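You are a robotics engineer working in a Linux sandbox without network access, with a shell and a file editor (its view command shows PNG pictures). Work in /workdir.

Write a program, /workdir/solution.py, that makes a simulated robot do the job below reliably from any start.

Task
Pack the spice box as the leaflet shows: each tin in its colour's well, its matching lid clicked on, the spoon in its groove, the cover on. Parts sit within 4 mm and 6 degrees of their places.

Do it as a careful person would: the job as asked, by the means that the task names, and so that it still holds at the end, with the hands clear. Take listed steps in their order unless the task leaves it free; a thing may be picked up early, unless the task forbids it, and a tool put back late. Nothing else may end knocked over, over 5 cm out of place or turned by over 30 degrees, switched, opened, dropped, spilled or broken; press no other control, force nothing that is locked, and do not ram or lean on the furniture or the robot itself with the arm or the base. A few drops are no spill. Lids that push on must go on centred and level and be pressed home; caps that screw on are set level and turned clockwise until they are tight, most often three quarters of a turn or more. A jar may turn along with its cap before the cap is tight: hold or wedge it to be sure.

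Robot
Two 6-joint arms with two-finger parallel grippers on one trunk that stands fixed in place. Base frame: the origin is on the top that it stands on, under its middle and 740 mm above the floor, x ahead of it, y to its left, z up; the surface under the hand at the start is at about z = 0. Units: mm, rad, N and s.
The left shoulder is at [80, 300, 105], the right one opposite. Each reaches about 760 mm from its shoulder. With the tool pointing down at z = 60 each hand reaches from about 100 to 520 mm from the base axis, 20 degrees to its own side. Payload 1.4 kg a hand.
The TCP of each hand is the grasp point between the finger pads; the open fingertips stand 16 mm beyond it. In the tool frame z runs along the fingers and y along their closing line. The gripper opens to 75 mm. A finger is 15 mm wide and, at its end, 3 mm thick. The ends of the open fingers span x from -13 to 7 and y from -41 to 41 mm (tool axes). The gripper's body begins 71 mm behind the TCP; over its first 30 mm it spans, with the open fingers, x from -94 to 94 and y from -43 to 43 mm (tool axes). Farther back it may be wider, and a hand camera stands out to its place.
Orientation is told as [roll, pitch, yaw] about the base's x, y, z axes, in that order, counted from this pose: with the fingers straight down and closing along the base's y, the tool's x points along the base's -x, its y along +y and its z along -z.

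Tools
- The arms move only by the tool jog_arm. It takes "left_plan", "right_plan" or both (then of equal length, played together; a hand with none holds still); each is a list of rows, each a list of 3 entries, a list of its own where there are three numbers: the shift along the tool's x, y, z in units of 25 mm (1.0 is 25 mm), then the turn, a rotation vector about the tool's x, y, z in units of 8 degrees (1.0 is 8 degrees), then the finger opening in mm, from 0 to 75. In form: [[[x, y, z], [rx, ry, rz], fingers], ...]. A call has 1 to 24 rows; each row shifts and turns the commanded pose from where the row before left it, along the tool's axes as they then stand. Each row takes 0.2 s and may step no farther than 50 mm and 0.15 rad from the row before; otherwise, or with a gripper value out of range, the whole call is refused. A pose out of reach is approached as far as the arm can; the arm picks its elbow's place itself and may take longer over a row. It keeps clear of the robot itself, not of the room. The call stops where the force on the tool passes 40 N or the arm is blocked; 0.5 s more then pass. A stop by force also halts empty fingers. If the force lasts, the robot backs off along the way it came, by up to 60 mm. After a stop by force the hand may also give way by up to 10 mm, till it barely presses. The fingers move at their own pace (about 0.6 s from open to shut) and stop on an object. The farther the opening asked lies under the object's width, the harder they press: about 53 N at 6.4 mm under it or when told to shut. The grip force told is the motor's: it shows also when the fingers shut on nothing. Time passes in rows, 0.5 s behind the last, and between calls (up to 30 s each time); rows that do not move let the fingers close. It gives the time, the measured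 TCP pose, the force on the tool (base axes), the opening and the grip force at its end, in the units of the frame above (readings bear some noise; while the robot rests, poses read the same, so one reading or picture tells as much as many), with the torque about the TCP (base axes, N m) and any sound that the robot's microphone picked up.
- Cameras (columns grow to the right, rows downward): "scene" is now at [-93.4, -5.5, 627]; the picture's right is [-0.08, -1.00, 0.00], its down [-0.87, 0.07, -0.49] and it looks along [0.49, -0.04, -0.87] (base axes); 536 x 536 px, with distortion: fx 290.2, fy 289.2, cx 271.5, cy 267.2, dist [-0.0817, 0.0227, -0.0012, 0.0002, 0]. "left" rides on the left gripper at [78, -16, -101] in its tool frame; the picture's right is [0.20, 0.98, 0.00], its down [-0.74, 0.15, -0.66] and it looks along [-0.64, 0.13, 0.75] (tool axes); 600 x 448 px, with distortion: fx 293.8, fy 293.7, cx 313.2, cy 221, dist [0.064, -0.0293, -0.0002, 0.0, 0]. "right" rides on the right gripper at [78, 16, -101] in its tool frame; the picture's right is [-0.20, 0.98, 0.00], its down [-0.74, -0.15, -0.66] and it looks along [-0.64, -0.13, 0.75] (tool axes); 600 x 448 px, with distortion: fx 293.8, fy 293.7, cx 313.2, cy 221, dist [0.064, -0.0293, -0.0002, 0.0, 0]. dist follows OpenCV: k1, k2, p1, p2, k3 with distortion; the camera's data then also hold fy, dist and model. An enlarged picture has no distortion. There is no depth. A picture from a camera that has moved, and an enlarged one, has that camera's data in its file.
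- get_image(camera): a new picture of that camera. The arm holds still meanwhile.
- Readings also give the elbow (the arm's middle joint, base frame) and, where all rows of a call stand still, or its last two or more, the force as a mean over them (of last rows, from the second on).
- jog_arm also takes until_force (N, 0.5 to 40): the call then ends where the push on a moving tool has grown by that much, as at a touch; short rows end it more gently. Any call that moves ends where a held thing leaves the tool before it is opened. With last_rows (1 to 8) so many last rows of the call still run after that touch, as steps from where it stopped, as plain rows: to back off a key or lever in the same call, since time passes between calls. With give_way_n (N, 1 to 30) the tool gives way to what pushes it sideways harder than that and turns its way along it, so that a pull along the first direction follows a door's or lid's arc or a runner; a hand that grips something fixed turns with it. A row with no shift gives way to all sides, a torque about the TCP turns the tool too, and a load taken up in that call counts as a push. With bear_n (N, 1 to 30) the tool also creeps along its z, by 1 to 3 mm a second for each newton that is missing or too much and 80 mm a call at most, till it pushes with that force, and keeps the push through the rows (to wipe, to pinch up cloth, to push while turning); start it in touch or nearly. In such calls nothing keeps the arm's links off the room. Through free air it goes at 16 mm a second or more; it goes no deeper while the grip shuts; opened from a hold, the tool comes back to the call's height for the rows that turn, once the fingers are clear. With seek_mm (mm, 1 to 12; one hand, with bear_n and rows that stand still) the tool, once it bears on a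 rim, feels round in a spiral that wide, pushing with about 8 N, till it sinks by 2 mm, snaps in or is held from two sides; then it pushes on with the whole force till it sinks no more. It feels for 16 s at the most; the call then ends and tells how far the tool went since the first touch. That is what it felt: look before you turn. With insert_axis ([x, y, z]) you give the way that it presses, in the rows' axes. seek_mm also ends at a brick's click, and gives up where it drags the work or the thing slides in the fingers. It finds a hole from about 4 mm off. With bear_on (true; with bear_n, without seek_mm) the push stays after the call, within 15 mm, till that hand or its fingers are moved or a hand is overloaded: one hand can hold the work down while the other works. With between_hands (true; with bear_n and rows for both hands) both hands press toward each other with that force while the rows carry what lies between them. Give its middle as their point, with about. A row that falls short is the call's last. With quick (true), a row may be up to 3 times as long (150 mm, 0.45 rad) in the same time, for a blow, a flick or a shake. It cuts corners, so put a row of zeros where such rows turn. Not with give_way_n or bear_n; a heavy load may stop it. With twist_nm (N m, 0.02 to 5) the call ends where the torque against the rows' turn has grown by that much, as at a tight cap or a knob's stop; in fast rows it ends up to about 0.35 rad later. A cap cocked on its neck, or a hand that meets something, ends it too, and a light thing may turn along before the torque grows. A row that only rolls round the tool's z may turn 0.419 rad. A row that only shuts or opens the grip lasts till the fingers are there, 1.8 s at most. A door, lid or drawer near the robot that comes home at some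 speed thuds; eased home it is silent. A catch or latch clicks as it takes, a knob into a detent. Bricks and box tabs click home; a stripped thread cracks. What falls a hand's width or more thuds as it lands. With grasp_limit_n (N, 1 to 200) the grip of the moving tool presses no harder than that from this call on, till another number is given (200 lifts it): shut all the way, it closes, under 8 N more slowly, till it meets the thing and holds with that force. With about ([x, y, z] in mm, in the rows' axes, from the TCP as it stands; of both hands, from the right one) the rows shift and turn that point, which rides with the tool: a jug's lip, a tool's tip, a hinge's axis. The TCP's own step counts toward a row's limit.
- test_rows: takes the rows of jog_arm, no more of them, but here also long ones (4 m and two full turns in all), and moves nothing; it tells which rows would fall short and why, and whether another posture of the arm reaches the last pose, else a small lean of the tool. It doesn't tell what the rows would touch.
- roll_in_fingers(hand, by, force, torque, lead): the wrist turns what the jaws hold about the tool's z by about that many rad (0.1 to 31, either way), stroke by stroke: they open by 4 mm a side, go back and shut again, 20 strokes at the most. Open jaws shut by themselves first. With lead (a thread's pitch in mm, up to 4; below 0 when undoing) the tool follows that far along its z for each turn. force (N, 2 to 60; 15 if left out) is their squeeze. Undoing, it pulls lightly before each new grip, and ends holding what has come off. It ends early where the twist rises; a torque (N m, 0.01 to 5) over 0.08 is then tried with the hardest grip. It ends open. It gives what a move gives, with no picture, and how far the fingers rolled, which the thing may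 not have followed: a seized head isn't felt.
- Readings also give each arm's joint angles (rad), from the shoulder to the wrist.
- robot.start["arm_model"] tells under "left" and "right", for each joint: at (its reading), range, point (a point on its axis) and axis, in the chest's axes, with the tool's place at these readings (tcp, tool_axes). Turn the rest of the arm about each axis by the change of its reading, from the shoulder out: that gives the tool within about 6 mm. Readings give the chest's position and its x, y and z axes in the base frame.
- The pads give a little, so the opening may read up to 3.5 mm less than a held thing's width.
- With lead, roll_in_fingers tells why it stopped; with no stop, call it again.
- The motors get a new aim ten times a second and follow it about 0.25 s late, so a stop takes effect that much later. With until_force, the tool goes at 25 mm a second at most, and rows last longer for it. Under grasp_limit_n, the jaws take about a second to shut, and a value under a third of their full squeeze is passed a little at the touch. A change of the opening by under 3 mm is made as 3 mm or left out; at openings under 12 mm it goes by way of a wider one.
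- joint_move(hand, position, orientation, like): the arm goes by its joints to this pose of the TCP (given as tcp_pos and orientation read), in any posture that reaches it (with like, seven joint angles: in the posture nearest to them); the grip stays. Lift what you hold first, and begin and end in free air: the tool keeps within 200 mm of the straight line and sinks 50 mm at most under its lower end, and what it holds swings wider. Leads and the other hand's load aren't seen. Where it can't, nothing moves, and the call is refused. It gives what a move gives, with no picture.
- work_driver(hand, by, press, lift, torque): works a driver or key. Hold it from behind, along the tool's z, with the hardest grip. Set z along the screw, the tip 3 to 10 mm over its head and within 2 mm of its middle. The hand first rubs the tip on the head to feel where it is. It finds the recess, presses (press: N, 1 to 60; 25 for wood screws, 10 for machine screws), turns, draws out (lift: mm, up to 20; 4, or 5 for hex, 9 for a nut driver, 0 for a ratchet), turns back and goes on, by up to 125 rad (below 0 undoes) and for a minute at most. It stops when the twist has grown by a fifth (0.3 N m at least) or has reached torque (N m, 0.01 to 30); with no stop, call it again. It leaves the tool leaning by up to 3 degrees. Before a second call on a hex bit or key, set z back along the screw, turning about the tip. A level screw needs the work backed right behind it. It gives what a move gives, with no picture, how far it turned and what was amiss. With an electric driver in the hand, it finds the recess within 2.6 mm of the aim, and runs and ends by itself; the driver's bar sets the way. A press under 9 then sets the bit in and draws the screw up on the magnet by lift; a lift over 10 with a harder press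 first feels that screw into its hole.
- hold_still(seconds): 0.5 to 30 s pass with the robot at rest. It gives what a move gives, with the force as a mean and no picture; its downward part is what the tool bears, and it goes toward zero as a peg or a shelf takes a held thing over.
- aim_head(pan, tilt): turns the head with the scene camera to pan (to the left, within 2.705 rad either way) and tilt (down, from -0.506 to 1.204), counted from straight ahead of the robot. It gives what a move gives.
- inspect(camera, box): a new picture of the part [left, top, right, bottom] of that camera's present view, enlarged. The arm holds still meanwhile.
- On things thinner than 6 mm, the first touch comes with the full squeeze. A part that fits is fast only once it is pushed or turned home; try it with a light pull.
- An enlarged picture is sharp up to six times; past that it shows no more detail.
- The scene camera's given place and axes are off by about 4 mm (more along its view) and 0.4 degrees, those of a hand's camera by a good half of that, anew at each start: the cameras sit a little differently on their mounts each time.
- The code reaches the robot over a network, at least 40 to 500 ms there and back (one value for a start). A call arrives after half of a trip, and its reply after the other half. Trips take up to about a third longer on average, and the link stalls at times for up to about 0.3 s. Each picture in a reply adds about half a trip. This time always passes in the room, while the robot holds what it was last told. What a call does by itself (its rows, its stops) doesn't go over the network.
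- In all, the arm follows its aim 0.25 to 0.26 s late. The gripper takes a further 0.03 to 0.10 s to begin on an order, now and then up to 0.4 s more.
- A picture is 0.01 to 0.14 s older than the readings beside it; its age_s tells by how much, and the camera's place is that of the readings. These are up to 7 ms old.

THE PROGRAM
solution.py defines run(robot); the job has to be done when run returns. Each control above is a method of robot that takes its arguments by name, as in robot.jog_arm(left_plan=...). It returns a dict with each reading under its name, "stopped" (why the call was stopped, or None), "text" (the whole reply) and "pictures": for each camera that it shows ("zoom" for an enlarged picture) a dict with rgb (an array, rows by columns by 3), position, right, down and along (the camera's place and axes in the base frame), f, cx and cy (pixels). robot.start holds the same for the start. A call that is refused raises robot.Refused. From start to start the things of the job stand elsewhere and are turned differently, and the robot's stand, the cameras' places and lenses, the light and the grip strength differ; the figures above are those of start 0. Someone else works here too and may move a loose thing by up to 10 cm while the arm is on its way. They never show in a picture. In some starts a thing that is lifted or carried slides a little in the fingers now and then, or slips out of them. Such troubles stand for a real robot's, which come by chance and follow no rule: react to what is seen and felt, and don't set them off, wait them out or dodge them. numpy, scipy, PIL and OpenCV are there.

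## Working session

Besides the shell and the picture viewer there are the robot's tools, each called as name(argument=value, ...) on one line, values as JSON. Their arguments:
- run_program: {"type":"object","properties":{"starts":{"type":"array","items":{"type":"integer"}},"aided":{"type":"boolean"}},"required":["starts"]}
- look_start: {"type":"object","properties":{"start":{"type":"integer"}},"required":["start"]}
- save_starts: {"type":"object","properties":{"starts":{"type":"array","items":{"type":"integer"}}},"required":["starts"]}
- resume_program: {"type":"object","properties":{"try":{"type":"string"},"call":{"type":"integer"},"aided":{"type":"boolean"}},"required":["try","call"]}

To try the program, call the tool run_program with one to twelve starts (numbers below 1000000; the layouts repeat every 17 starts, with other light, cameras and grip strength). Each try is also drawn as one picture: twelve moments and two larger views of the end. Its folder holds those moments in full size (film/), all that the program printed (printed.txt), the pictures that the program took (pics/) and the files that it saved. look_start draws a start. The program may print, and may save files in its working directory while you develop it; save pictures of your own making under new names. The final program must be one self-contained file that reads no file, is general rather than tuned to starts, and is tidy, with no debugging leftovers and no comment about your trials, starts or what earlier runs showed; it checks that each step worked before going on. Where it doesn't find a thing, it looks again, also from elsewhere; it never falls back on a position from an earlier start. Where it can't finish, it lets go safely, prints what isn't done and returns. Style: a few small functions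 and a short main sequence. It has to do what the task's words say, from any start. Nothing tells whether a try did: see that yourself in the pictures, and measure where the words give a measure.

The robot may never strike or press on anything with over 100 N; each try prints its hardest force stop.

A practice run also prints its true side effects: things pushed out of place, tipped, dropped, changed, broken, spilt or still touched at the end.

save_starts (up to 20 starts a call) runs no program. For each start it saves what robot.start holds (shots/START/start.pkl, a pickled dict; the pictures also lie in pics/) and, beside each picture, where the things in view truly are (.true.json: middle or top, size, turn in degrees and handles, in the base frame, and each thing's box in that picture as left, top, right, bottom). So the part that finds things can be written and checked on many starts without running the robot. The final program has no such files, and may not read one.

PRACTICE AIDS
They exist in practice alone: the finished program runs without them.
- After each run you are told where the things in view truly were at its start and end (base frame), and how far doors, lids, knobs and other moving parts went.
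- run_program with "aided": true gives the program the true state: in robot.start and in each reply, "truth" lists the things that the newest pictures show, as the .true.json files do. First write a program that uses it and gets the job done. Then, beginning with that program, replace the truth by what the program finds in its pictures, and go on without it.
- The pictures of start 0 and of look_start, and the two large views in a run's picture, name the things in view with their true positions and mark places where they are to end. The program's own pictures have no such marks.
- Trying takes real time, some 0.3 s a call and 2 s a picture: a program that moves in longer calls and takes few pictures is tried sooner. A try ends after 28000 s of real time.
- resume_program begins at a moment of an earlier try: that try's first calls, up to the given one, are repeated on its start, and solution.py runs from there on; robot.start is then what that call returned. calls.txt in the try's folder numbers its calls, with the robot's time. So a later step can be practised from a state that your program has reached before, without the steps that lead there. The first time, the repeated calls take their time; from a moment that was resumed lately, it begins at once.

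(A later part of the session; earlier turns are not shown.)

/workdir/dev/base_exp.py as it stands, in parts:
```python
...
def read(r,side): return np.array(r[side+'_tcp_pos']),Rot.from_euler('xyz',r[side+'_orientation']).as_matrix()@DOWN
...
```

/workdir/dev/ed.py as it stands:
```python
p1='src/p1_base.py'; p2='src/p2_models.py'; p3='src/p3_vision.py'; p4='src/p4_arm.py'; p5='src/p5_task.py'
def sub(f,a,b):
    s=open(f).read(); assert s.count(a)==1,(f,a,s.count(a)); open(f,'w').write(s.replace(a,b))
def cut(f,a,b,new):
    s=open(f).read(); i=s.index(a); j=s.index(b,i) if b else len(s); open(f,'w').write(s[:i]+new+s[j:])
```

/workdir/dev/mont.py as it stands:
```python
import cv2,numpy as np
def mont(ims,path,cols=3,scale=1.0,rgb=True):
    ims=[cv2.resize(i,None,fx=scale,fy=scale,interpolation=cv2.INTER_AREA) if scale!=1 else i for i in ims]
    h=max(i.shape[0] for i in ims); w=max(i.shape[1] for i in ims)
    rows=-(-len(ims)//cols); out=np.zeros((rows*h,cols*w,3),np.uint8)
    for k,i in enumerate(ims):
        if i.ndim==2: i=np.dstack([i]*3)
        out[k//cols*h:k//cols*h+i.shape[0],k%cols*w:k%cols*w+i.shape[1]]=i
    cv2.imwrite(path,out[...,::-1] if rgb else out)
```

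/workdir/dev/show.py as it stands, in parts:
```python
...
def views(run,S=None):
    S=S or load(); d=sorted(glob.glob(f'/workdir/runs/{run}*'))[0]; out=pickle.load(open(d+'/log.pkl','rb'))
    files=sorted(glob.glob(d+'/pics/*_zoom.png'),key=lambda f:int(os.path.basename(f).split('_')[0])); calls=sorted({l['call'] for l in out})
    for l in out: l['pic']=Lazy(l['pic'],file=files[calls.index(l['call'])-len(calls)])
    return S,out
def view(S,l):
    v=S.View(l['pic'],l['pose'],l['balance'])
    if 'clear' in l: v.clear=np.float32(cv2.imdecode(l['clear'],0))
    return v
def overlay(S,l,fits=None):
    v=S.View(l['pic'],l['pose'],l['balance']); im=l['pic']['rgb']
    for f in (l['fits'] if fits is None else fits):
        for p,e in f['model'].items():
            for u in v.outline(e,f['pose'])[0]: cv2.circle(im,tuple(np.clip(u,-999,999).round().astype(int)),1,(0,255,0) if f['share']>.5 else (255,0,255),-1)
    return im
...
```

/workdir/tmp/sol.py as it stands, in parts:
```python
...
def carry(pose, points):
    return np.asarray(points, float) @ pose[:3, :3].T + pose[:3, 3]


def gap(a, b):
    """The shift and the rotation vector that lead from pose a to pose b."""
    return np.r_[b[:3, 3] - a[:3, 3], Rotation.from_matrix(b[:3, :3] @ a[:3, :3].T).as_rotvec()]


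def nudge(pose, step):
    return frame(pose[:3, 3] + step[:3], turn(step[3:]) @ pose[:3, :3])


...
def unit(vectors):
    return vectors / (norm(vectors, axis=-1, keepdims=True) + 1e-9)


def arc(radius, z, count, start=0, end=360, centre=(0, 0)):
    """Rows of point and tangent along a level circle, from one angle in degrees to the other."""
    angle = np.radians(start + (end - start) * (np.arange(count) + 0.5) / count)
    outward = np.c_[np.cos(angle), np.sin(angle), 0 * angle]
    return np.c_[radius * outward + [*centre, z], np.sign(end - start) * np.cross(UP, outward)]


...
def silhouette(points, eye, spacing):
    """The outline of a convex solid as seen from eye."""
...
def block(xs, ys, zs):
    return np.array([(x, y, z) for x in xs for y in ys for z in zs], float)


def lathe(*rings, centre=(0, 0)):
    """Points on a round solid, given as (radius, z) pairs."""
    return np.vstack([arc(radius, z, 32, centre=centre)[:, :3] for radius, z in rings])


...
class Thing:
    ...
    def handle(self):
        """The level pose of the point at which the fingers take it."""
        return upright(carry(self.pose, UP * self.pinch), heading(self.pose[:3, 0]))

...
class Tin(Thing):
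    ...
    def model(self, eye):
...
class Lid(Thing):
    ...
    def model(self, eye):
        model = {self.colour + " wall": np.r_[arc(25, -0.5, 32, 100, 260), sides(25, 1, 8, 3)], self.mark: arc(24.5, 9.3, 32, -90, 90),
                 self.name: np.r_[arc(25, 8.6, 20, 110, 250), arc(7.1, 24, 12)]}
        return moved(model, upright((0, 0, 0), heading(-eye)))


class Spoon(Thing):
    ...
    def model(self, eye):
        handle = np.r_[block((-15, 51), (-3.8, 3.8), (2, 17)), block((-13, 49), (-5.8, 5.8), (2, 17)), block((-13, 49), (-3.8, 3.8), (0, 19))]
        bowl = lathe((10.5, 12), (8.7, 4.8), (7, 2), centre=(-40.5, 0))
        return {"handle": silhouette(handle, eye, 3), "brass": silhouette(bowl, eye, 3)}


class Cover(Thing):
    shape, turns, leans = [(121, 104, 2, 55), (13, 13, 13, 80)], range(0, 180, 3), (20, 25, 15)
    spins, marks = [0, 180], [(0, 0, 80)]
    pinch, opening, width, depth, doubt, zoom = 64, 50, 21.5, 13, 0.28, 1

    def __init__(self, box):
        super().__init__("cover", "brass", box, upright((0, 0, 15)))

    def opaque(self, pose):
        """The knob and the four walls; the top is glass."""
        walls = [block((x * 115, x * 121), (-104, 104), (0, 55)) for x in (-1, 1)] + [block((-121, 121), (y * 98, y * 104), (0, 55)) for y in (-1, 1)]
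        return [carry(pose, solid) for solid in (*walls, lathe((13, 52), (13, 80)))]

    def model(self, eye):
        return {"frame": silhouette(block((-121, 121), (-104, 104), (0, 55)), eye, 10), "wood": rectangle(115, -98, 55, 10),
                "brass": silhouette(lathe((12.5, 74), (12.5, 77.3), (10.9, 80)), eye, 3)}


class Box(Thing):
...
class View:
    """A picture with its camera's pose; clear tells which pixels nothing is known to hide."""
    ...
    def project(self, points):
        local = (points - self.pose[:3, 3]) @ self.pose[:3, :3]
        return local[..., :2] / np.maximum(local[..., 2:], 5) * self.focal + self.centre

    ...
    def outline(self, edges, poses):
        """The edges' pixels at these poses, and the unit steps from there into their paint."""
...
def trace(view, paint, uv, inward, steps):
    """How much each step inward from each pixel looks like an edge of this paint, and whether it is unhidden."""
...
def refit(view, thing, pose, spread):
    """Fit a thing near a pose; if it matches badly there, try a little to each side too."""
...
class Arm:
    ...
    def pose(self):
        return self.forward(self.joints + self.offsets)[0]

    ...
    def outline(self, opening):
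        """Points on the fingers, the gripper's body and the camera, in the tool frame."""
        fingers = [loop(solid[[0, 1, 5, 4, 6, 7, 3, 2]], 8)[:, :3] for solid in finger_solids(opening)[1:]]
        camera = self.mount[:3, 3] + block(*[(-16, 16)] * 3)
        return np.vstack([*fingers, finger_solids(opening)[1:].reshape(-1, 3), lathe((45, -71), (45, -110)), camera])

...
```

```bash
cd /workdir && cat dev/show.py dev/sum.py dev/replay.py | head -90; ls runs | tail -12; ls runs/019*/ ; grep -h -i "spoon" runs/019*/*.txt | head -20
```

```text
# show.py run ids... : overlays of logged fits
import sys; sys.path.insert(0,'/workdir/dev')
from replay import *
class Lazy(dict):
    def __missing__(s,k): return cv2.imread(s['file'])[...,::-1].copy()
def views(run,S=None):
    S=S or load(); d=sorted(glob.glob(f'/workdir/runs/{run}*'))[0]; out=pickle.load(open(d+'/log.pkl','rb'))
    files=sorted(glob.glob(d+'/pics/*_zoom.png'),key=lambda f:int(os.path.basename(f).split('_')[0])); calls=sorted({l['call'] for l in out})
    for l in out: l['pic']=Lazy(l['pic'],file=files[calls.index(l['call'])-len(calls)])
    return S,out
def view(S,l):
    v=S.View(l['pic'],l['pose'],l['balance'])
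    if 'clear' in l: v.clear=np.float32(cv2.imdecode(l['clear'],0))
    return v
def overlay(S,l,fits=None):
    v=S.View(l['pic'],l['pose'],l['balance']); im=l['pic']['rgb']
    for f in (l['fits'] if fits is None else fits):
        for p,e in f['model'].items():
            for u in v.outline(e,f['pose'])[0]: cv2.circle(im,tuple(np.clip(u,-999,999).round().astype(int)),1,(0,255,0) if f['share']>.5 else (255,0,255),-1)
    return im
if __name__=='__main__':
    S=load(); ims=[]; L=None
    for a in sys.argv[1:]:
        if '_' in a: L=views(a,S)[1]; continue
        if a.startswith('t'): t=float(a[1:]); i=int(np.argmin([abs(l['t']-t)-1e-6*k for k,l in enumerate(L)]))
        else: i=int(a)
        im=overlay(S,L[i]); cv2.putText(im,f"{i} t{L[i]['t']:.0f}",(4,20),0,.7,(255,255,255),2); ims.append(im)
    n=len(ims); mont(ims,'/workdir/tmp/a.png',min(n,2) if n in(1,2,4) else 3 if n<=9 else 4,1 if n<=4 else .8 if n<=9 else .65)
# sum.py RUNGLOB [pattern] [before] : compact view of out.txt
import sys,glob,re
pat=sys.argv[2] if len(sys.argv)>2 else 'TROUBLE|SEARCH|stopped|out of reach|Traceback'; nb=int(sys.argv[3]) if len(sys.argv)>3 else 0; mx=int(sys.argv[4]) if len(sys.argv)>4 else 14
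for d in sorted(glob.glob('/workdir/runs/'+sys.argv[1]+'*')):
    L=[l.rstrip() for l in open(d+'/out.txt') if 'test_rows' not in l]; print(d.split('/')[-1],L[-1][:12]); n=0; last=-1
    for i,l in enumerate(L):
        if re.search(pat,l):
            for j in range(max(i-nb,last+1),i+1):
                n+=1
                if n<=mx: print(re.sub(r'\s+',' ',L[j])[:165])
            last=i
    if n>mx: print('  ...',n-mx,'more')
import sys,pickle,glob,numpy as np,cv2,time,importlib.util,os
sys.path.insert(0,'/workdir/dev')
from mont import mont
np.set_printoptions(suppress=True,linewidth=200,precision=2)
def source(): return '\n'.join(open(f).read() for f in sorted(glob.glob('/workdir/src/p*.py')))
def load():
    open('/workdir/tmp/sol.py','w').write(source())
    sp=importlib.util.spec_from_file_location('sol','/workdir/tmp/sol.py'); m=importlib.util.module_from_spec(sp); sys.modules['sol']=m; sp.loader.exec_module(m); return m
class Fake:
    class Refused(Exception): pass
    def __init__(s,start): s.start=start; s.pic=None
    def inspect(s,**k): return dict(s.r,pictures=dict(zoom=s.pic))
SURV=sorted(glob.glob('/workdir/runs/00[78]_start*/log.pkl'))
015_start28
015_start31
016_start17
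016_start20
016_start28
016_start31
017_start17
017_start20
017_start31
018_start17
018_start31
019_start20
calls.txt
film
film.png
log.pkl
moves.pkl
out.txt
pics
printed.txt
solution.py
  73.2 #41    spot red tin[434 389  -7] black tin[ 335 -384   -4] yellow tin[342 271  -9] red lid[507 278  -9] black lid[493 -75 -10] yellow lid[179 208  -6] brown tin[349 373  -5] white tin[ 400 -381    0] green tin[221 283  -3] brown lid[ 480 -387  -10] white lid[515 385  -7] green lid[  97 -107   -2] blue tin[234 384  -3] purple tin[433 294  -7] orange tin[ 219 -373    1] blue lid[203 107  -7] purple lid[626 261 -11] orange lid[596 371 -10] spoon[552 173  -6]
 108.2 #44       fit run spoon v21 0.76/81 sc0.68 d [ 2.2 -1.8  0.4] [-0.   1.   1.4] at [554.4 170.9  -5.6]
 110.8 #46       fit run spoon v22 0.94/102 sc0.74 d [-1.1 -1.7  1.8] [-1.9  1.1 -0.5] at [551.1 171.1  -4.2]
 113.8 #48       fit run spoon v23 0.83/89 sc0.69 d [ 0.7 -0.6  1.2] [-0.7 -0.4  0.6] at [552.9 172.1  -4.8]
 116.6 #50       fit run spoon v24 0.83/81 sc0.54 d [ 0.9 -1.3  1. ] [-0.7 -0.8  0.7] at [553.1 171.5  -5. ]
 119.4 #52       fit run spoon v25 0.95/69 sc0.35 d [-0.7 -1.3  1.8] [-0.6 -0.3  1. ] at [551.5 171.5  -4.2]
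 121.6 #54       fit run spoon v26 0.87/92 sc0.34 d [-0.1 -1.5  2.6] [-0.6  0.3  0.7] at [552.1 171.3  -3.4]
```

```bash
cd /workdir && cat dev/e5.py; cat > tmp/sp.py <<'E'
import sys; sys.path.insert(0,'/workdir/dev')
from show import *
S,L=views(sys.argv[1]); ims=[]
for i in map(int,sys.argv[2:]):
    l=L[i]; f=[f for f in l['fits'] if f['name']=='spoon'][0]
    v=S.View(l['pic'],l['pose'],l['balance']); im=l['pic']['rgb']
    uv=v.project(S.carry(f['pose'],S.block((-56,56),(-13,13),(0,20)))); lo=np.clip(uv.min(0),0,None).astype(int); hi=uv.max(0).astype(int)
    c=im[lo[1]:hi[1],lo[0]:hi[0]]; s=min(700/c.shape[1],400/c.shape[0]); c=cv2.resize(c,None,fx=s,fy=s,interpolation=cv2.INTER_CUBIC)
    o=np.zeros((400,700,3),np.uint8); o[:c.shape[0],:c.shape[1]]=c[:400,:700]; ims.append(o)
mont(ims,'/workdir/tmp/a.png',2,1)
E
python tmp/sp.py 019_start20 21 22 24 25
```

```text
def run(robot):
    B = Bench(robot); B.survey(); A = B.left; sp = B.parts[-2]; p = position(sp.pose); yaw = np.degrees(heading(sp.pose[:3, 0]))
    for dyaw, lean, back, z in ((90, 35, 40, 90), (90, 15, 110, 140), (60, 35, 10, 80), (30, 35, 0, 80), (0, 35, 0, 90), (0, 40, 0, 50)):
        y = np.radians(yaw + dyaw)
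        B.travel(A, hand_pose(p - back * np.array([np.cos(y), np.sin(y), 0]) + UP * z, yaw + dyaw, lean))
        v = A.look(p + UP * 8, 2.8 if back < 100 else 4); refit(v, sp, sp.pose, (5, 5, 3, 1, 1, 3))
```

View /workdir/tmp/a.png

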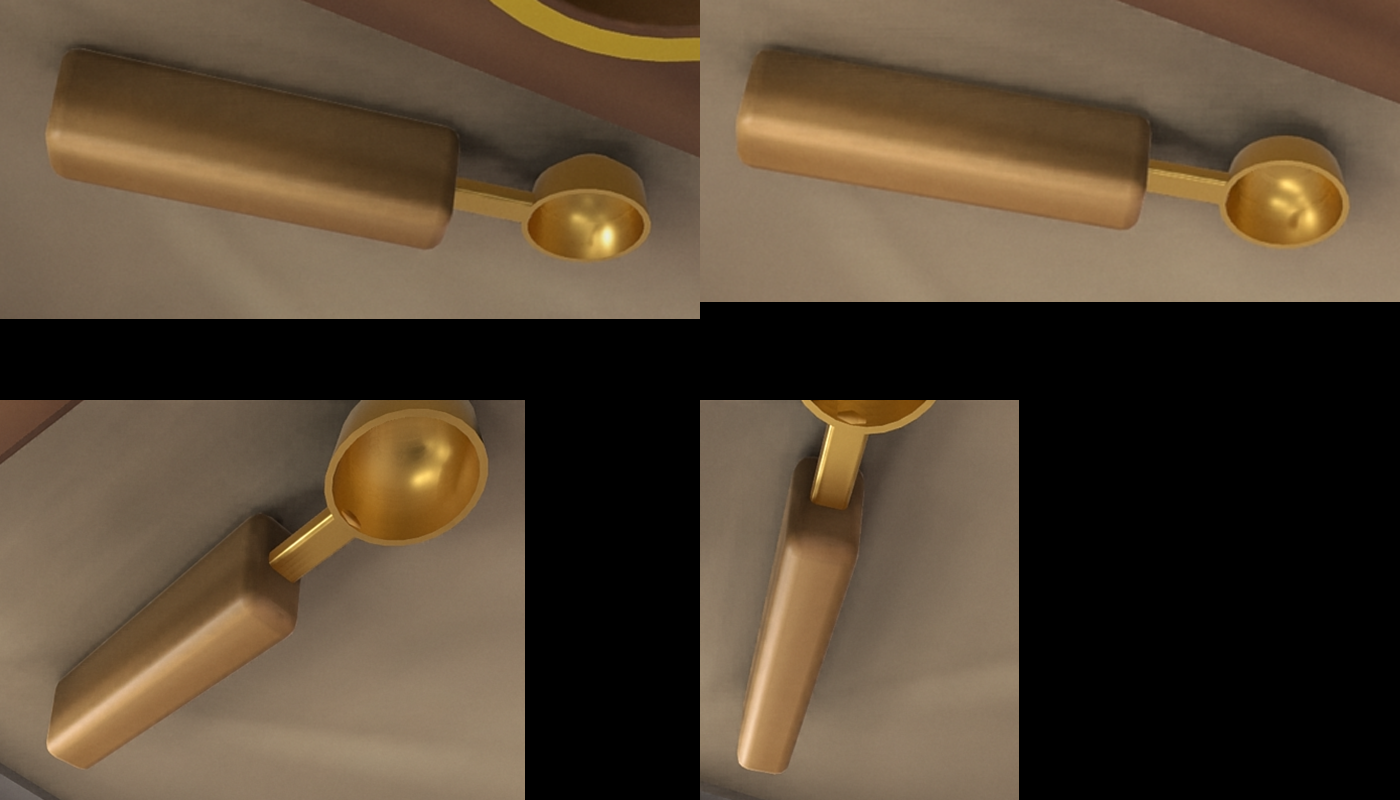

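```bash
cd /workdir && cat > tmp/spfit.py <<'E'
import sys; sys.path.insert(0,'/workdir/dev')
from show import *
from scipy.optimize import least_squares
S,L=views('019_start20'); ids=[21,22,23,24,25,26]
V=[view(S,L[i]) for i in ids]; P0=[f for f in L[22]['fits'] if f['name']=='spoon'][0]['pose']
g=np.random.default_rng(0); dirs=S.unit(np.array([(np.cos(a)*np.cos(b),np.sin(a)*np.cos(b),np.sin(b)) for a in np.radians(range(0,360,15)) for b in np.radians(range(-90,91,15))]))
names='x0 x1 hw z1 rr bx bz ro ri'.split(); p0=np.array([-15,51,5.3,19,3,-40.5,12,10.5,9.2])
def parts(p):
    x0,x1,hw,z1,rr,bx,bz,ro,ri=p
    h=(S.block((x0+rr,x1-rr),(-hw+rr,hw-rr),(rr,z1-rr))[:,None]+rr*dirs).reshape(-1,3)
    return [h,S.arc(ro,bz,64,centre=(bx,0))[:,:3],S.arc(ri,bz,64,centre=(bx,0))[:,:3]]
def unpack(x):
    p=p0+x[:9]; P=S.nudge(P0,x[9:15]*[1,1,1,.01,.01,.01]); return p,[S.nudge(P,e*[1,1,1,.002,.002,.002]) for e in x[15:].reshape(-1,6)]
x=np.zeros(15+6*len(V))
for k,i in enumerate(ids):
    x[15+6*k:18+6*k]=S.gap(P0,[f for f in L[i]['fits'] if f['name']=='spoon'][0]['pose'])[:3]
for it,w in enumerate((9,7,5,4,3,3)):
    p,Ps=unpack(x); obs=[]
    for v,P in zip(V,Ps):
        o=[]
        for j,pts in enumerate(parts(p)):
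            e=S.silhouette(pts,S.carry(S.inv(P),v.pose[:3,3]),1.5); e=e[::max(1,len(e)//80)]; uv,inw=v.outline(e,P); st=np.arange(-w,w+.1,.5)
            m,seen=S.trace(v,'x',uv,inw,st); m=m*np.exp(-(st/w)**2); b=m.argmax(1); ok=(m.max(1)>.12)&(abs(st[b])<w-.6)
            o.append((uv+st[b,None]*inw)[ok])
        obs.append(o)
    def res(x):
        p,Ps=unpack(x); pp=parts(p); r=[x[15:]/.7*3,x[9:15]/10,[(p[1]-(p[5]-p[7])-102)*30,(p[1]-51)*30,(p[3]-19)*5]]
        for v,P,o in zip(V,Ps,obs):
            for pts,q in zip(pp,o):
                h=cv2.convexHull(np.float32(v.project(S.carry(P,pts))))
                r.append([cv2.pointPolygonTest(h,(float(a),float(b)),True) for a,b in q])
        return np.concatenate(r)
    def jac(x):
        r=res(x); return np.transpose([(res(x+d*.05)-r)/.05 for d in np.eye(len(x))])
    R=least_squares(res,x,jac,loss='soft_l1',f_scale=.7,max_nfev=6); x=R.x
    print(dict(zip(names,unpack(x)[0].round(2))),np.median(abs(R.fun)).round(2))
p,Ps=unpack(x); print(x[9:15],x[15:].reshape(-1,6)[:,:3]); ims=[]
for v,P,i in zip(V,Ps,ids):
    im=cv2.resize(L[i]['pic']['rgb'],None,fx=1,fy=1)
    for pts in parts(p):
        for u in v.outline(S.silhouette(pts,S.carry(S.inv(P),v.pose[:3,3]),2),P)[0]: cv2.circle(im,tuple(u.round().astype(int)),0,(0,255,0),-1)
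    ims.append(im)
mont([ims[k] for k in (0,3,4,5)],'/workdir/tmp/a.png',2,1)
E
time python tmp/spfit.py
```

```text
{'x0': np.float64(-15.74), 'x1': np.float64(51.05), 'hw': np.float64(5.82), 'z1': np.float64(19.35), 'rr': np.float64(3.36), 'bx': np.float64(-40.66), 'bz': np.float64(11.31), 'ro': np.float64(10.34), 'ri': np.float64(9.55)} 0.81
{'x0': np.float64(-15.93), 'x1': np.float64(50.84), 'hw': np.float64(5.92), 'z1': np.float64(18.96), 'rr': np.float64(3.17), 'bx': np.float64(-40.69), 'bz': np.float64(11.15), 'ro': np.float64(10.39), 'ri': np.float64(9.62)} 0.57
{'x0': np.float64(-15.76), 'x1': np.float64(51.1), 'hw': np.float64(5.98), 'z1': np.float64(18.9), 'rr': np.float64(3.22), 'bx': np.float64(-40.52), 'bz': np.float64(11.12), 'ro': np.float64(10.47), 'ri': np.float64(9.63)} 0.51
{'x0': np.float64(-15.87), 'x1': np.float64(50.88), 'hw': np.float64(6.02), 'z1': np.float64(18.87), 'rr': np.float64(3.23), 'bx': np.float64(-40.6), 'bz': np.float64(11.06), 'ro': np.float64(10.47), 'ri': np.float64(9.57)} 0.48
{'x0': np.float64(-15.72), 'x1': np.float64(50.96), 'hw': np.float64(6.05), 'z1': np.float64(18.78), 'rr': np.float64(3.18), 'bx': np.float64(-40.48), 'bz': np.float64(10.98), 'ro': np.float64(10.45), 'ri': np.float64(9.47)} 0.45
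{'x0': np.float64(-15.9), 'x1': np.float64(50.9), 'hw': np.float64(6.07), 'z1': np.float64(18.81), 'rr': np.float64(3.21), 'bx': np.float64(-40.7), 'bz': np.float64(10.95), 'ro': np.float64(10.47), 'ri': np.float64(9.46)} 0.46
[ 1.31  0.47  0.22  4.06 -5.06  2.53] [[ 0.18 -0.69  0.14]
 [-0.17 -0.42 -0.42]
 [ 0.55  0.61 -0.36]
 [ 0.24  0.21 -0.05]
 [-0.59 -0.14  0.42]
 [-0.57  1.38  1.7 ]]
real	0m8.402s
user	0m10.432s
sys	0m0.158s
```

View /workdir/tmp/a.png

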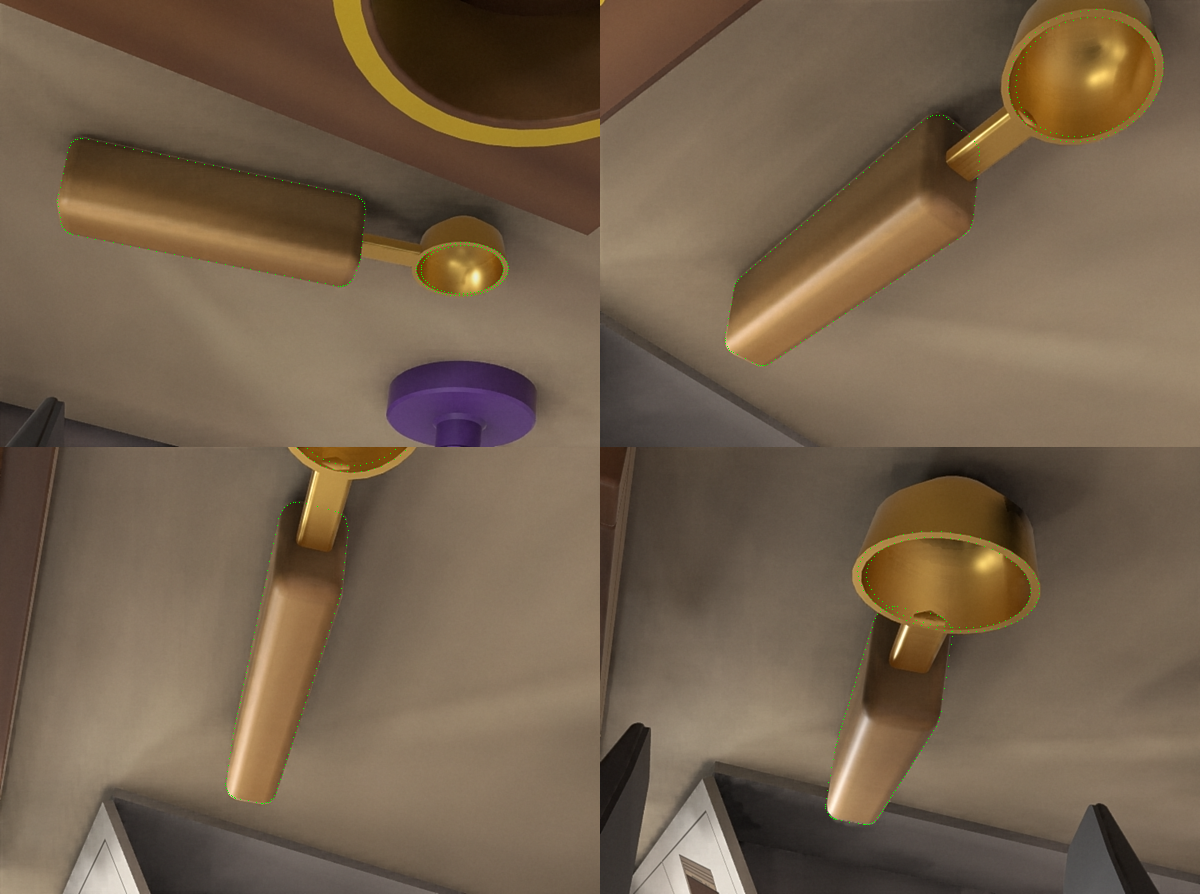

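```bash
cd /workdir && python - <<'E'
import sys; sys.path.insert(0,'dev')
from ed import *
cut(p2,'''        handle = np.r_[block((-15, 51)''','''

class Cover''','''        handle = block((-12.8, 47.8), (-2.8, 2.8), (3.2, 15.8))[:, None] + 3.2 * unit(block(*[(-1, 0, 1)] * 3))
        bowl = lathe((10.5, 11), (9, 3.7), (4.5, 1), centre=(-40.5, 0))
        return {"handle": silhouette(handle.reshape(-1, 3), eye, 3), "brass": silhouette(bowl, eye, 2),
                "rims": arc(9.4, 11, 24, centre=(-40.5, 0))}
''')
E
cat > tmp/sp2.py <<'E'
import sys; sys.path.insert(0,'/workdir/dev')
from show import *
ims=[]
for run in ('017_start20','017_start31'):
    S,L=views(run); sp=S.Spoon(S.Box())
    for i,l in enumerate(L):
        for f in l['fits']:
            if f['name']=='spoon' and f['who']!='find':
                v=view(S,l); v.clear=np.float32(cv2.imdecode(f['clear'],0)); F=S.refit(v,sp,f['prior'],f['spread'])
                b=[g for g in l['fits'] if g['name']=='box']
                H=S.inv(l['hand'])
                print(i,f['who'],'old',(H@f['pose'])[:3,3] if 'load' in f['who'] else f['pose'][:3,3],round(f['share'],2),'new',(H@F.pose)[:3,3] if 'load' in f['who'] else F.pose[:3,3],round(F.share,2),F.count,'d',S.gap(np.eye(4),S.inv(f['pose'])@F.pose)*[1,1,1,57,57,57])
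                ims.append(overlay(S,l,[dict(model=sp.model(S.carry(S.inv(F.pose),v.pose[:3,3])),pose=F.pose,share=F.share)]))
print(len(ims)); mont([ims[k] for k in (0,2,3,5,6,7)],'/workdir/tmp/a.png',3,.8)
E
python tmp/sp2.py
```

```text
190 look_at old [550.87 175.54  -1.6 ] 0.82 new [550.8  176.03  -0.58] 0.87 131 d [-0.5   0.06  1.02  0.45  0.4  -0.03]
191 look_at old [551.7  174.45  -2.47] 0.87 new [550.98 176.3   -0.86] 0.91 135 d [-1.98 -0.23  1.61 -0.02  0.67  0.05]
192 look_at old [551.11 171.77  -4.37] 0.78 new [550.12 174.31  -2.96] 0.79 116 d [-2.69 -0.36  1.43  0.53  0.76  0.2 ]
193 look_at_load old [ 4.41 -0.05 22.74] 0.74 new [ 5.88 -0.36 19.47] 0.79 82 d [-3.09 -0.41  1.8   2.69  0.54  0.31]
194 look_at_load old [ 1.16  0.93 27.  ] 0.78 new [ 2.93  0.03 20.43] 0.66 73 d [-5.11 -0.9   4.49  0.99 -1.21  0.84]
195 look_at_load old [-0.48  0.42 26.87] 0.78 new [ 2.97 -0.8  21.68] 0.71 75 d [-5.62 -1.29  2.64 -1.34  2.29  0.74]
196 look_at_load old [-0.79 -0.16 26.51] 0.85 new [ 1.82 -1.03 22.36] 0.73 79 d [-4.33 -0.99  2.24 -0.56  2.12  0.9 ]
197 confirm old [296.87 106.09  16.37] 0.78 new [296.72 106.81  17.57] 0.79 116 d [-0.68 -0.18  1.22 -0.03  0.64  0.05]
198 look_at old [570.25 157.06  -4.5 ] 0.86 new [570.14 157.56  -3.49] 0.89 134 d [-0.52 -0.03  1.    0.18  0.31 -0.04]
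199 look_at old [570.61 155.88  -4.46] 0.84 new [570.17 157.34  -3.15] 0.87 130 d [-1.51 -0.19  1.31 -0.12  0.56  0.05]
200 look_at old [570.05 153.4   -5.46] 0.83 new [569.42 155.36  -4.22] 0.87 129 d [-2.03 -0.34  1.25 -0.07  0.51  0.16]
201 look_at_load old [ 5.71  0.87 27.38] 0.72 new [ 7.42 -0.39 22.2 ] 0.83 90 d [-4.44 -1.1   3.24 -1.27 -0.2  -1.07]
202 look_at_load old [ 5.41  0.4  27.73] 0.75 new [ 5.53 -0.17 24.8 ] 0.75 78 d [-1.81 -0.58  2.31  0.72 -0.78 -0.56]
203 look_at_load old [ 3.16  1.37 30.68] 0.78 new [ 8.24 -0.68 20.68] 0.82 89 d [-9.8  -1.93  5.49 -0.49  1.79 -0.17]
204 look_at_load old [ 3.61  0.13 29.39] 0.79 new [ 6.69  0.19 26.05] 0.75 82 d [-4.42  0.    1.06  1.79  3.34  1.6 ]
205 look_at_load old [ 2.08  0.34 30.43] 0.77 new [ 5.52  0.28 26.58] 0.74 80 d [-4.96 -0.16  1.43  1.24  3.86  2.09]
206 confirm old [301.68  87.73  17.13] 0.66 new [302.    87.77  13.5 ] 0.77 109 d [-0.03  0.43 -3.62 -2.32 -2.32 -0.64]
17
```

View /workdir/tmp/a.png

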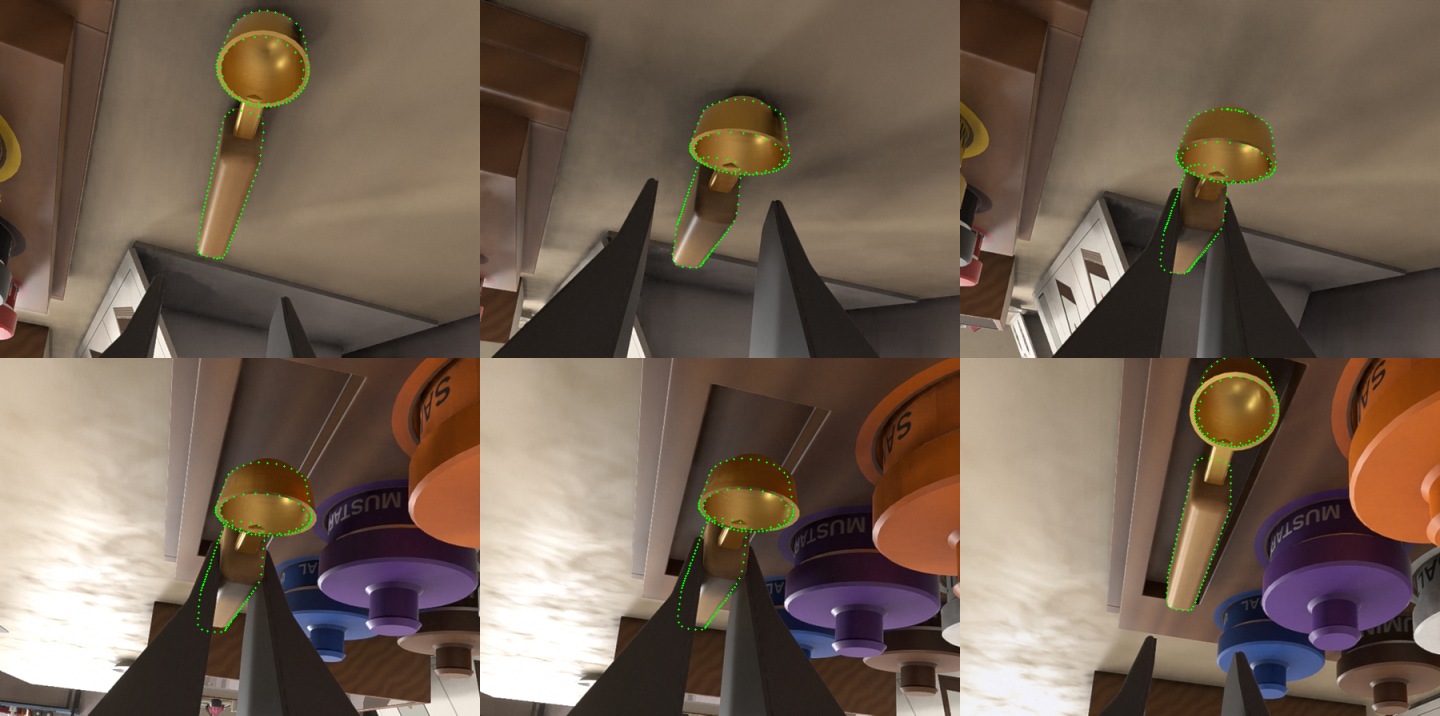

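```bash
cd /workdir && python - <<'E'
s=open('tmp/spfit.py').read()
s=s.replace("names='x0 x1 hw z1 rr bx bz ro ri'.split(); p0=np.array([-15,51,5.3,19,3,-40.5,12,10.5,9.2])","names='x0 x1 hw z1 rr bx bz ro ri ra za rb zb'.split(); p0=np.array([-16,51,6,19,3.2,-40.5,11,10.5,9.4,8.8,3.7,4.5,1]); N=13")
s=s.replace("x0,x1,hw,z1,rr,bx,bz,ro,ri=p","x0,x1,hw,z1,rr,bx,bz,ro,ri,ra,za,rb,zb=p")
s=s.replace("S.arc(ri,bz,64,centre=(bx,0))[:,:3]]","S.arc(ri,bz,64,centre=(bx,0))[:,:3],S.lathe((ro,bz),(ra,za),(rb,zb),centre=(bx,0))]")
s=s.replace("x[:9]","x[:N]").replace("x[9:15]","x[N:N+6]").replace("x[15:]","x[N+6:]").replace("np.zeros(15+","np.zeros(N+6+").replace("x[15+6*k:18+6*k]","x[N+6+6*k:N+9+6*k]")
s=s.replace("print(dict(zip(names,unpack(x)[0].round(2)))","print(names,unpack(x)[0].round(2)").replace("(9,7,5,4,3,3)","(9,9,7,7,5,4,3,3,3)").replace("(p[3]-19)*5]","(p[3]-19)*5,(p[11]-4.5)*.5]")
s=s.replace("mont([ims[k] for k in (0,3,4,5)],'/workdir/tmp/a.png',2,1)","""
cr=[]
for v,P,im in zip(V,Ps,ims):
    u=v.project(S.carry(P,(-40.5,0,6))).astype(int); r=int(16*v.focal/np.linalg.norm(v.pose[:3,3]-S.carry(P,(-40.5,0,6)))); im=cv2.copyMakeBorder(im,200,200,200,200,0); cr.append(cv2.resize(im[u[1]+200-r:u[1]+200+r,u[0]+200-r:u[0]+200+r],(420,420),interpolation=cv2.INTER_CUBIC))
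mont([cr[k] for k in (0,3,5)],'/workdir/tmp/a.png',3,1)""")
open('tmp/spfit.py','w').write(s)
E
python tmp/spfit.py | tail -10
```

```text
['x0', 'x1', 'hw', 'z1', 'rr', 'bx', 'bz', 'ro', 'ri', 'ra', 'za', 'rb', 'zb'] [-15.7   51.     5.95  18.76   3.12 -40.52  10.74  10.45  10.44   8.64   2.98   4.5    0.06] 0.45
['x0', 'x1', 'hw', 'z1', 'rr', 'bx', 'bz', 'ro', 'ri', 'ra', 'za', 'rb', 'zb'] [-15.71  51.     5.95  18.74   3.11 -40.54  10.75  10.43  10.43   8.61   2.96   4.5    0.06] 0.46
['x0', 'x1', 'hw', 'z1', 'rr', 'bx', 'bz', 'ro', 'ri', 'ra', 'za', 'rb', 'zb'] [-15.76  51.     5.96  18.75   3.12 -40.6   10.75  10.43  10.43   8.6    2.99   4.5    6.32] 0.47
['x0', 'x1', 'hw', 'z1', 'rr', 'bx', 'bz', 'ro', 'ri', 'ra', 'za', 'rb', 'zb'] [-15.72  51.     5.95  18.74   3.12 -40.56  10.74  10.42  10.42   8.59   2.99   4.5    8.3 ] 0.47
[ 0.75  0.66  0.56  3.63 -2.92  2.65] [[ 0.14 -0.86  0.13]
 [-0.22 -0.62 -0.36]
 [ 0.56  0.58 -0.43]
 [ 0.33  0.3  -0.12]
 [-0.23 -0.28  0.2 ]
 [-0.28  1.23  1.37]]
```

View /workdir/tmp/a.png

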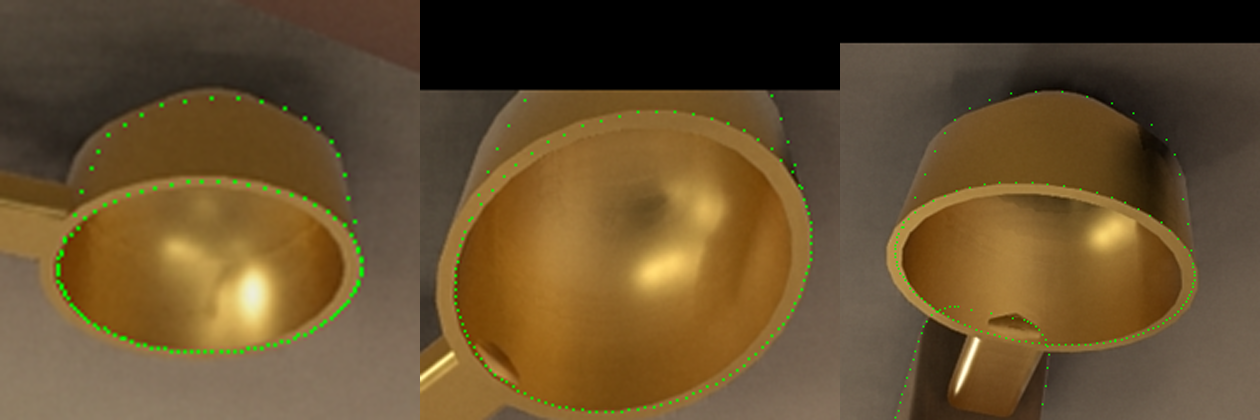

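```bash
cd /workdir && sed -i 's/-40.5,11,10.5,9.4,8.8,3.7,4.5,1\]/-40,11,11.1,9.9,9.6,4.5,4,0]/; s/(p\[1\]-(p\[5\]-p\[7\])-102)\*30/(p[7]-p[8]-1.1)*20/; s/(9,9,7,7,5,4,3,3,3)/(7,7,5,4,3,3,3)/; s/(p\[11\]-4.5)\*.5\]/p[12]*5]/' tmp/spfit.py && python tmp/spfit.py | tail -9 | cut -c 80-
```

```text
[-15.99  51.     5.97  18.91   3.21 -40.6   10.57  10.52  10.48   8.99   3.36  -5.07   0.  ] 0.43
[-15.97  51.     5.96  18.85   3.16 -40.61  10.51  10.52  10.49   8.91   3.26  -5.12  -0.01] 0.45
[-15.94  51.     5.97  18.83   3.16 -40.61  10.52  10.51  10.5    8.89   3.26  -5.08  -0.03] 0.46
```

View /workdir/tmp/a.png

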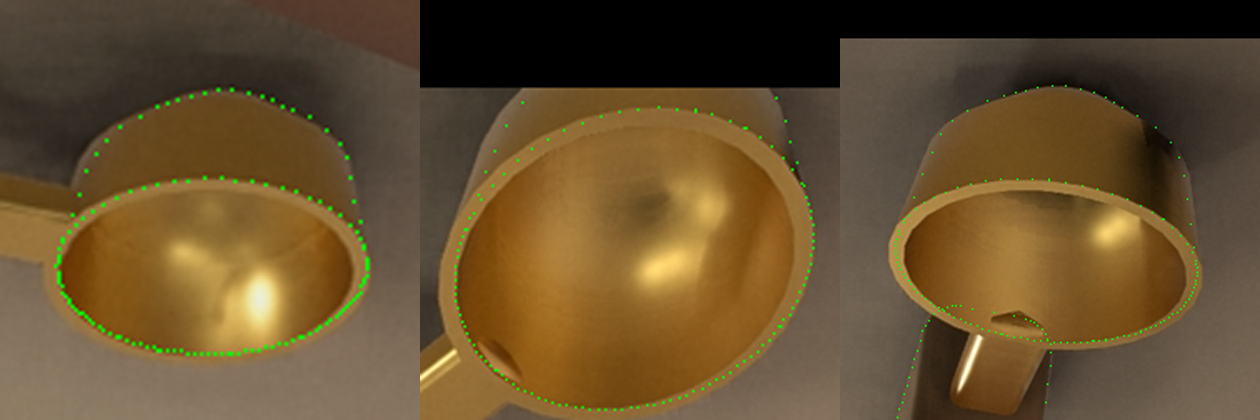

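```bash
cd /workdir && sed -i 's/-40,11,11.1,9.9,9.6,4.5,4,0\]/-40,11,11,10,9.6,3.8,4.5,0]/; s/(p\[7\]-p\[8\]-1.1)\*20/(p[7]-11)*200,(p[8]-10)*200,(p[5]+40)*200/; s/(7,7,5,4,3,3,3)/(5,4,3,3,2.5,2.5,2.5)/' tmp/spfit.py && python tmp/spfit.py | tail -8 | head -2 | cut -c 80-
```

```text
[-15.71  51.01   5.79  18.86   3.09 -40.    10.72  11.    10.     9.43   3.64   4.89  -0.03] 0.48
[-15.69  51.01   5.81  18.85   3.09 -40.    10.7   11.    10.     9.44   3.63   5.    -0.  ] 0.47
```

View /workdir/tmp/a.png

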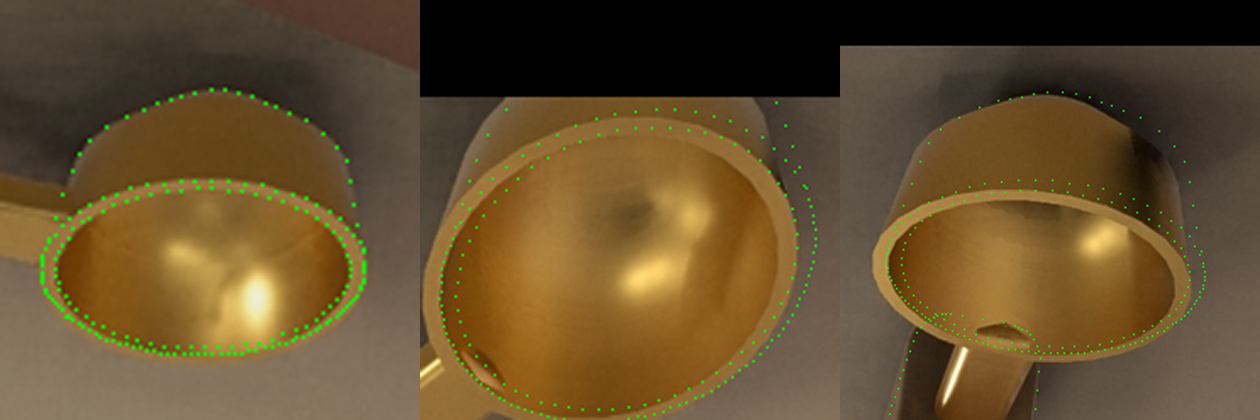

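```bash
cd /workdir && python - <<'E'
import sys; sys.path.insert(0,'dev')
from ed import *
sub(p2,"lathe((10.5, 11), (9, 3.7), (4.5, 1), centre=(-40.5, 0))","lathe((11, 10.8), (9.5, 3.7), (5, 0), centre=(-40, 0))")
sub(p2,'"rims": arc(9.4, 11, 24, centre=(-40.5, 0))}','"rims": np.vstack([arc(radius, 10.8, 30, centre=(-40, 0)) for radius in (10, 11)])}')
E
sed -i "s/for run in ('017_start20','017_start31')/for run in ('017_start20','017_start31','019_start20')/; s/ims\[k\] for k in (0,2,3,5,6,7)\],'\/workdir\/tmp\/a.png',3,.8/ims[k] for k in (2,5,14,22)],'\/workdir\/tmp\/a.png',2,1/" tmp/sp2.py; python tmp/sp2.py | sed 's/old.*new//'
```

```text
190 look_at  [551.8  172.72  -3.27] 0.93 173 d [ 2.98  0.18 -1.64 -1.01 -1.04 -0.31]
191 look_at  [552.13 173.15  -2.79] 0.94 173 d [ 1.36  0.09 -0.33 -1.   -0.42 -0.25]
192 look_at  [551.13 171.51  -4.15] 0.85 162 d [ 0.26 -0.05  0.21 -0.36  0.18 -0.04]
193 look_at_load  [ 3.88  0.06 22.21] 0.84 123 d [ 0.12  0.07  0.74  2.56 -0.28  0.03]
194 look_at_load  [ 4.86  0.19 21.25] 0.86 128 d [-6.27 -0.74  2.73 -0.    2.05  0.42]
195 look_at_load  [ 4.51  0.   21.43] 0.81 120 d [-7.08 -0.51  2.04 -0.7   4.02  1.12]
196 look_at_load  [ 4.47 -0.2  21.45] 0.86 128 d [-7.1  -0.23  1.66 -0.22  4.7   1.56]
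197 confirm  [296.52 109.09  19.5 ] 0.93 172 d [-2.88 -0.37  3.24  1.84  1.83  0.44]
198 look_at  [570.99 154.03  -6.24] 0.93 173 d [ 3.13  0.24 -1.71 -1.03 -1.17 -0.35]
199 look_at  [571.01 154.2   -4.96] 0.86 159 d [ 1.72  0.13 -0.51 -1.02 -0.49 -0.22]
200 look_at  [570.17 152.59  -5.44] 0.86 163 d [ 0.82 -0.01  0.01 -0.66 -0.12 -0.09]
201 look_at_load  [ 5.93  0.27 25.39] 0.85 129 d [-1.36 -0.54  1.5  -1.59 -0.29 -0.94]
202 look_at_load  [ 6.36  0.25 24.64] 0.89 133 d [-2.56 -0.14  1.97  1.2   0.18 -0.71]
203 look_at_load  [ 6.47  0.07 24.5 ] 0.88 130 d [-6.2  -1.22  3.3  -0.88  1.79 -0.07]
204 look_at_load  [ 6.49 -0.11 24.41] 0.9 137 d [-5.16 -0.36  2.51  2.27  1.69  0.32]
205 look_at_load  [ 6.43 -0.01 24.56] 0.89 132 d [-6.8  -0.5   2.65  0.83  3.43  1.15]
206 confirm  [301.46  92.42  17.28] 0.92 161 d [-4.69  0.09  0.17  0.27 -0.18 -0.17]
21 run  [551.96 170.7   -3.62] 0.88 168 d [-0.41 -2.51  1.89  0.6   0.24 -0.07]
22 run  [551.63 171.05  -4.28] 0.91 169 d [ 0.12  0.51 -0.09  0.44  2.02  1.67]
23 run  [552.62 172.19  -4.24] 0.94 174 d [-0.1  -0.22  0.55  0.49  0.81  0.44]
24 run  [552.48 171.6   -4.18] 0.94 168 d [-0.27 -0.58  0.84 -0.03  0.65  0.13]
25 run  [552.17 169.76  -5.7 ] 0.92 90 d [ 1.79  0.22 -1.55 -0.19 -1.   -0.1 ]
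26 run  [551.8  171.94  -2.59] 0.88 167 d [-0.72 -0.12  0.84  0.42  0.23  0.27]
23
```

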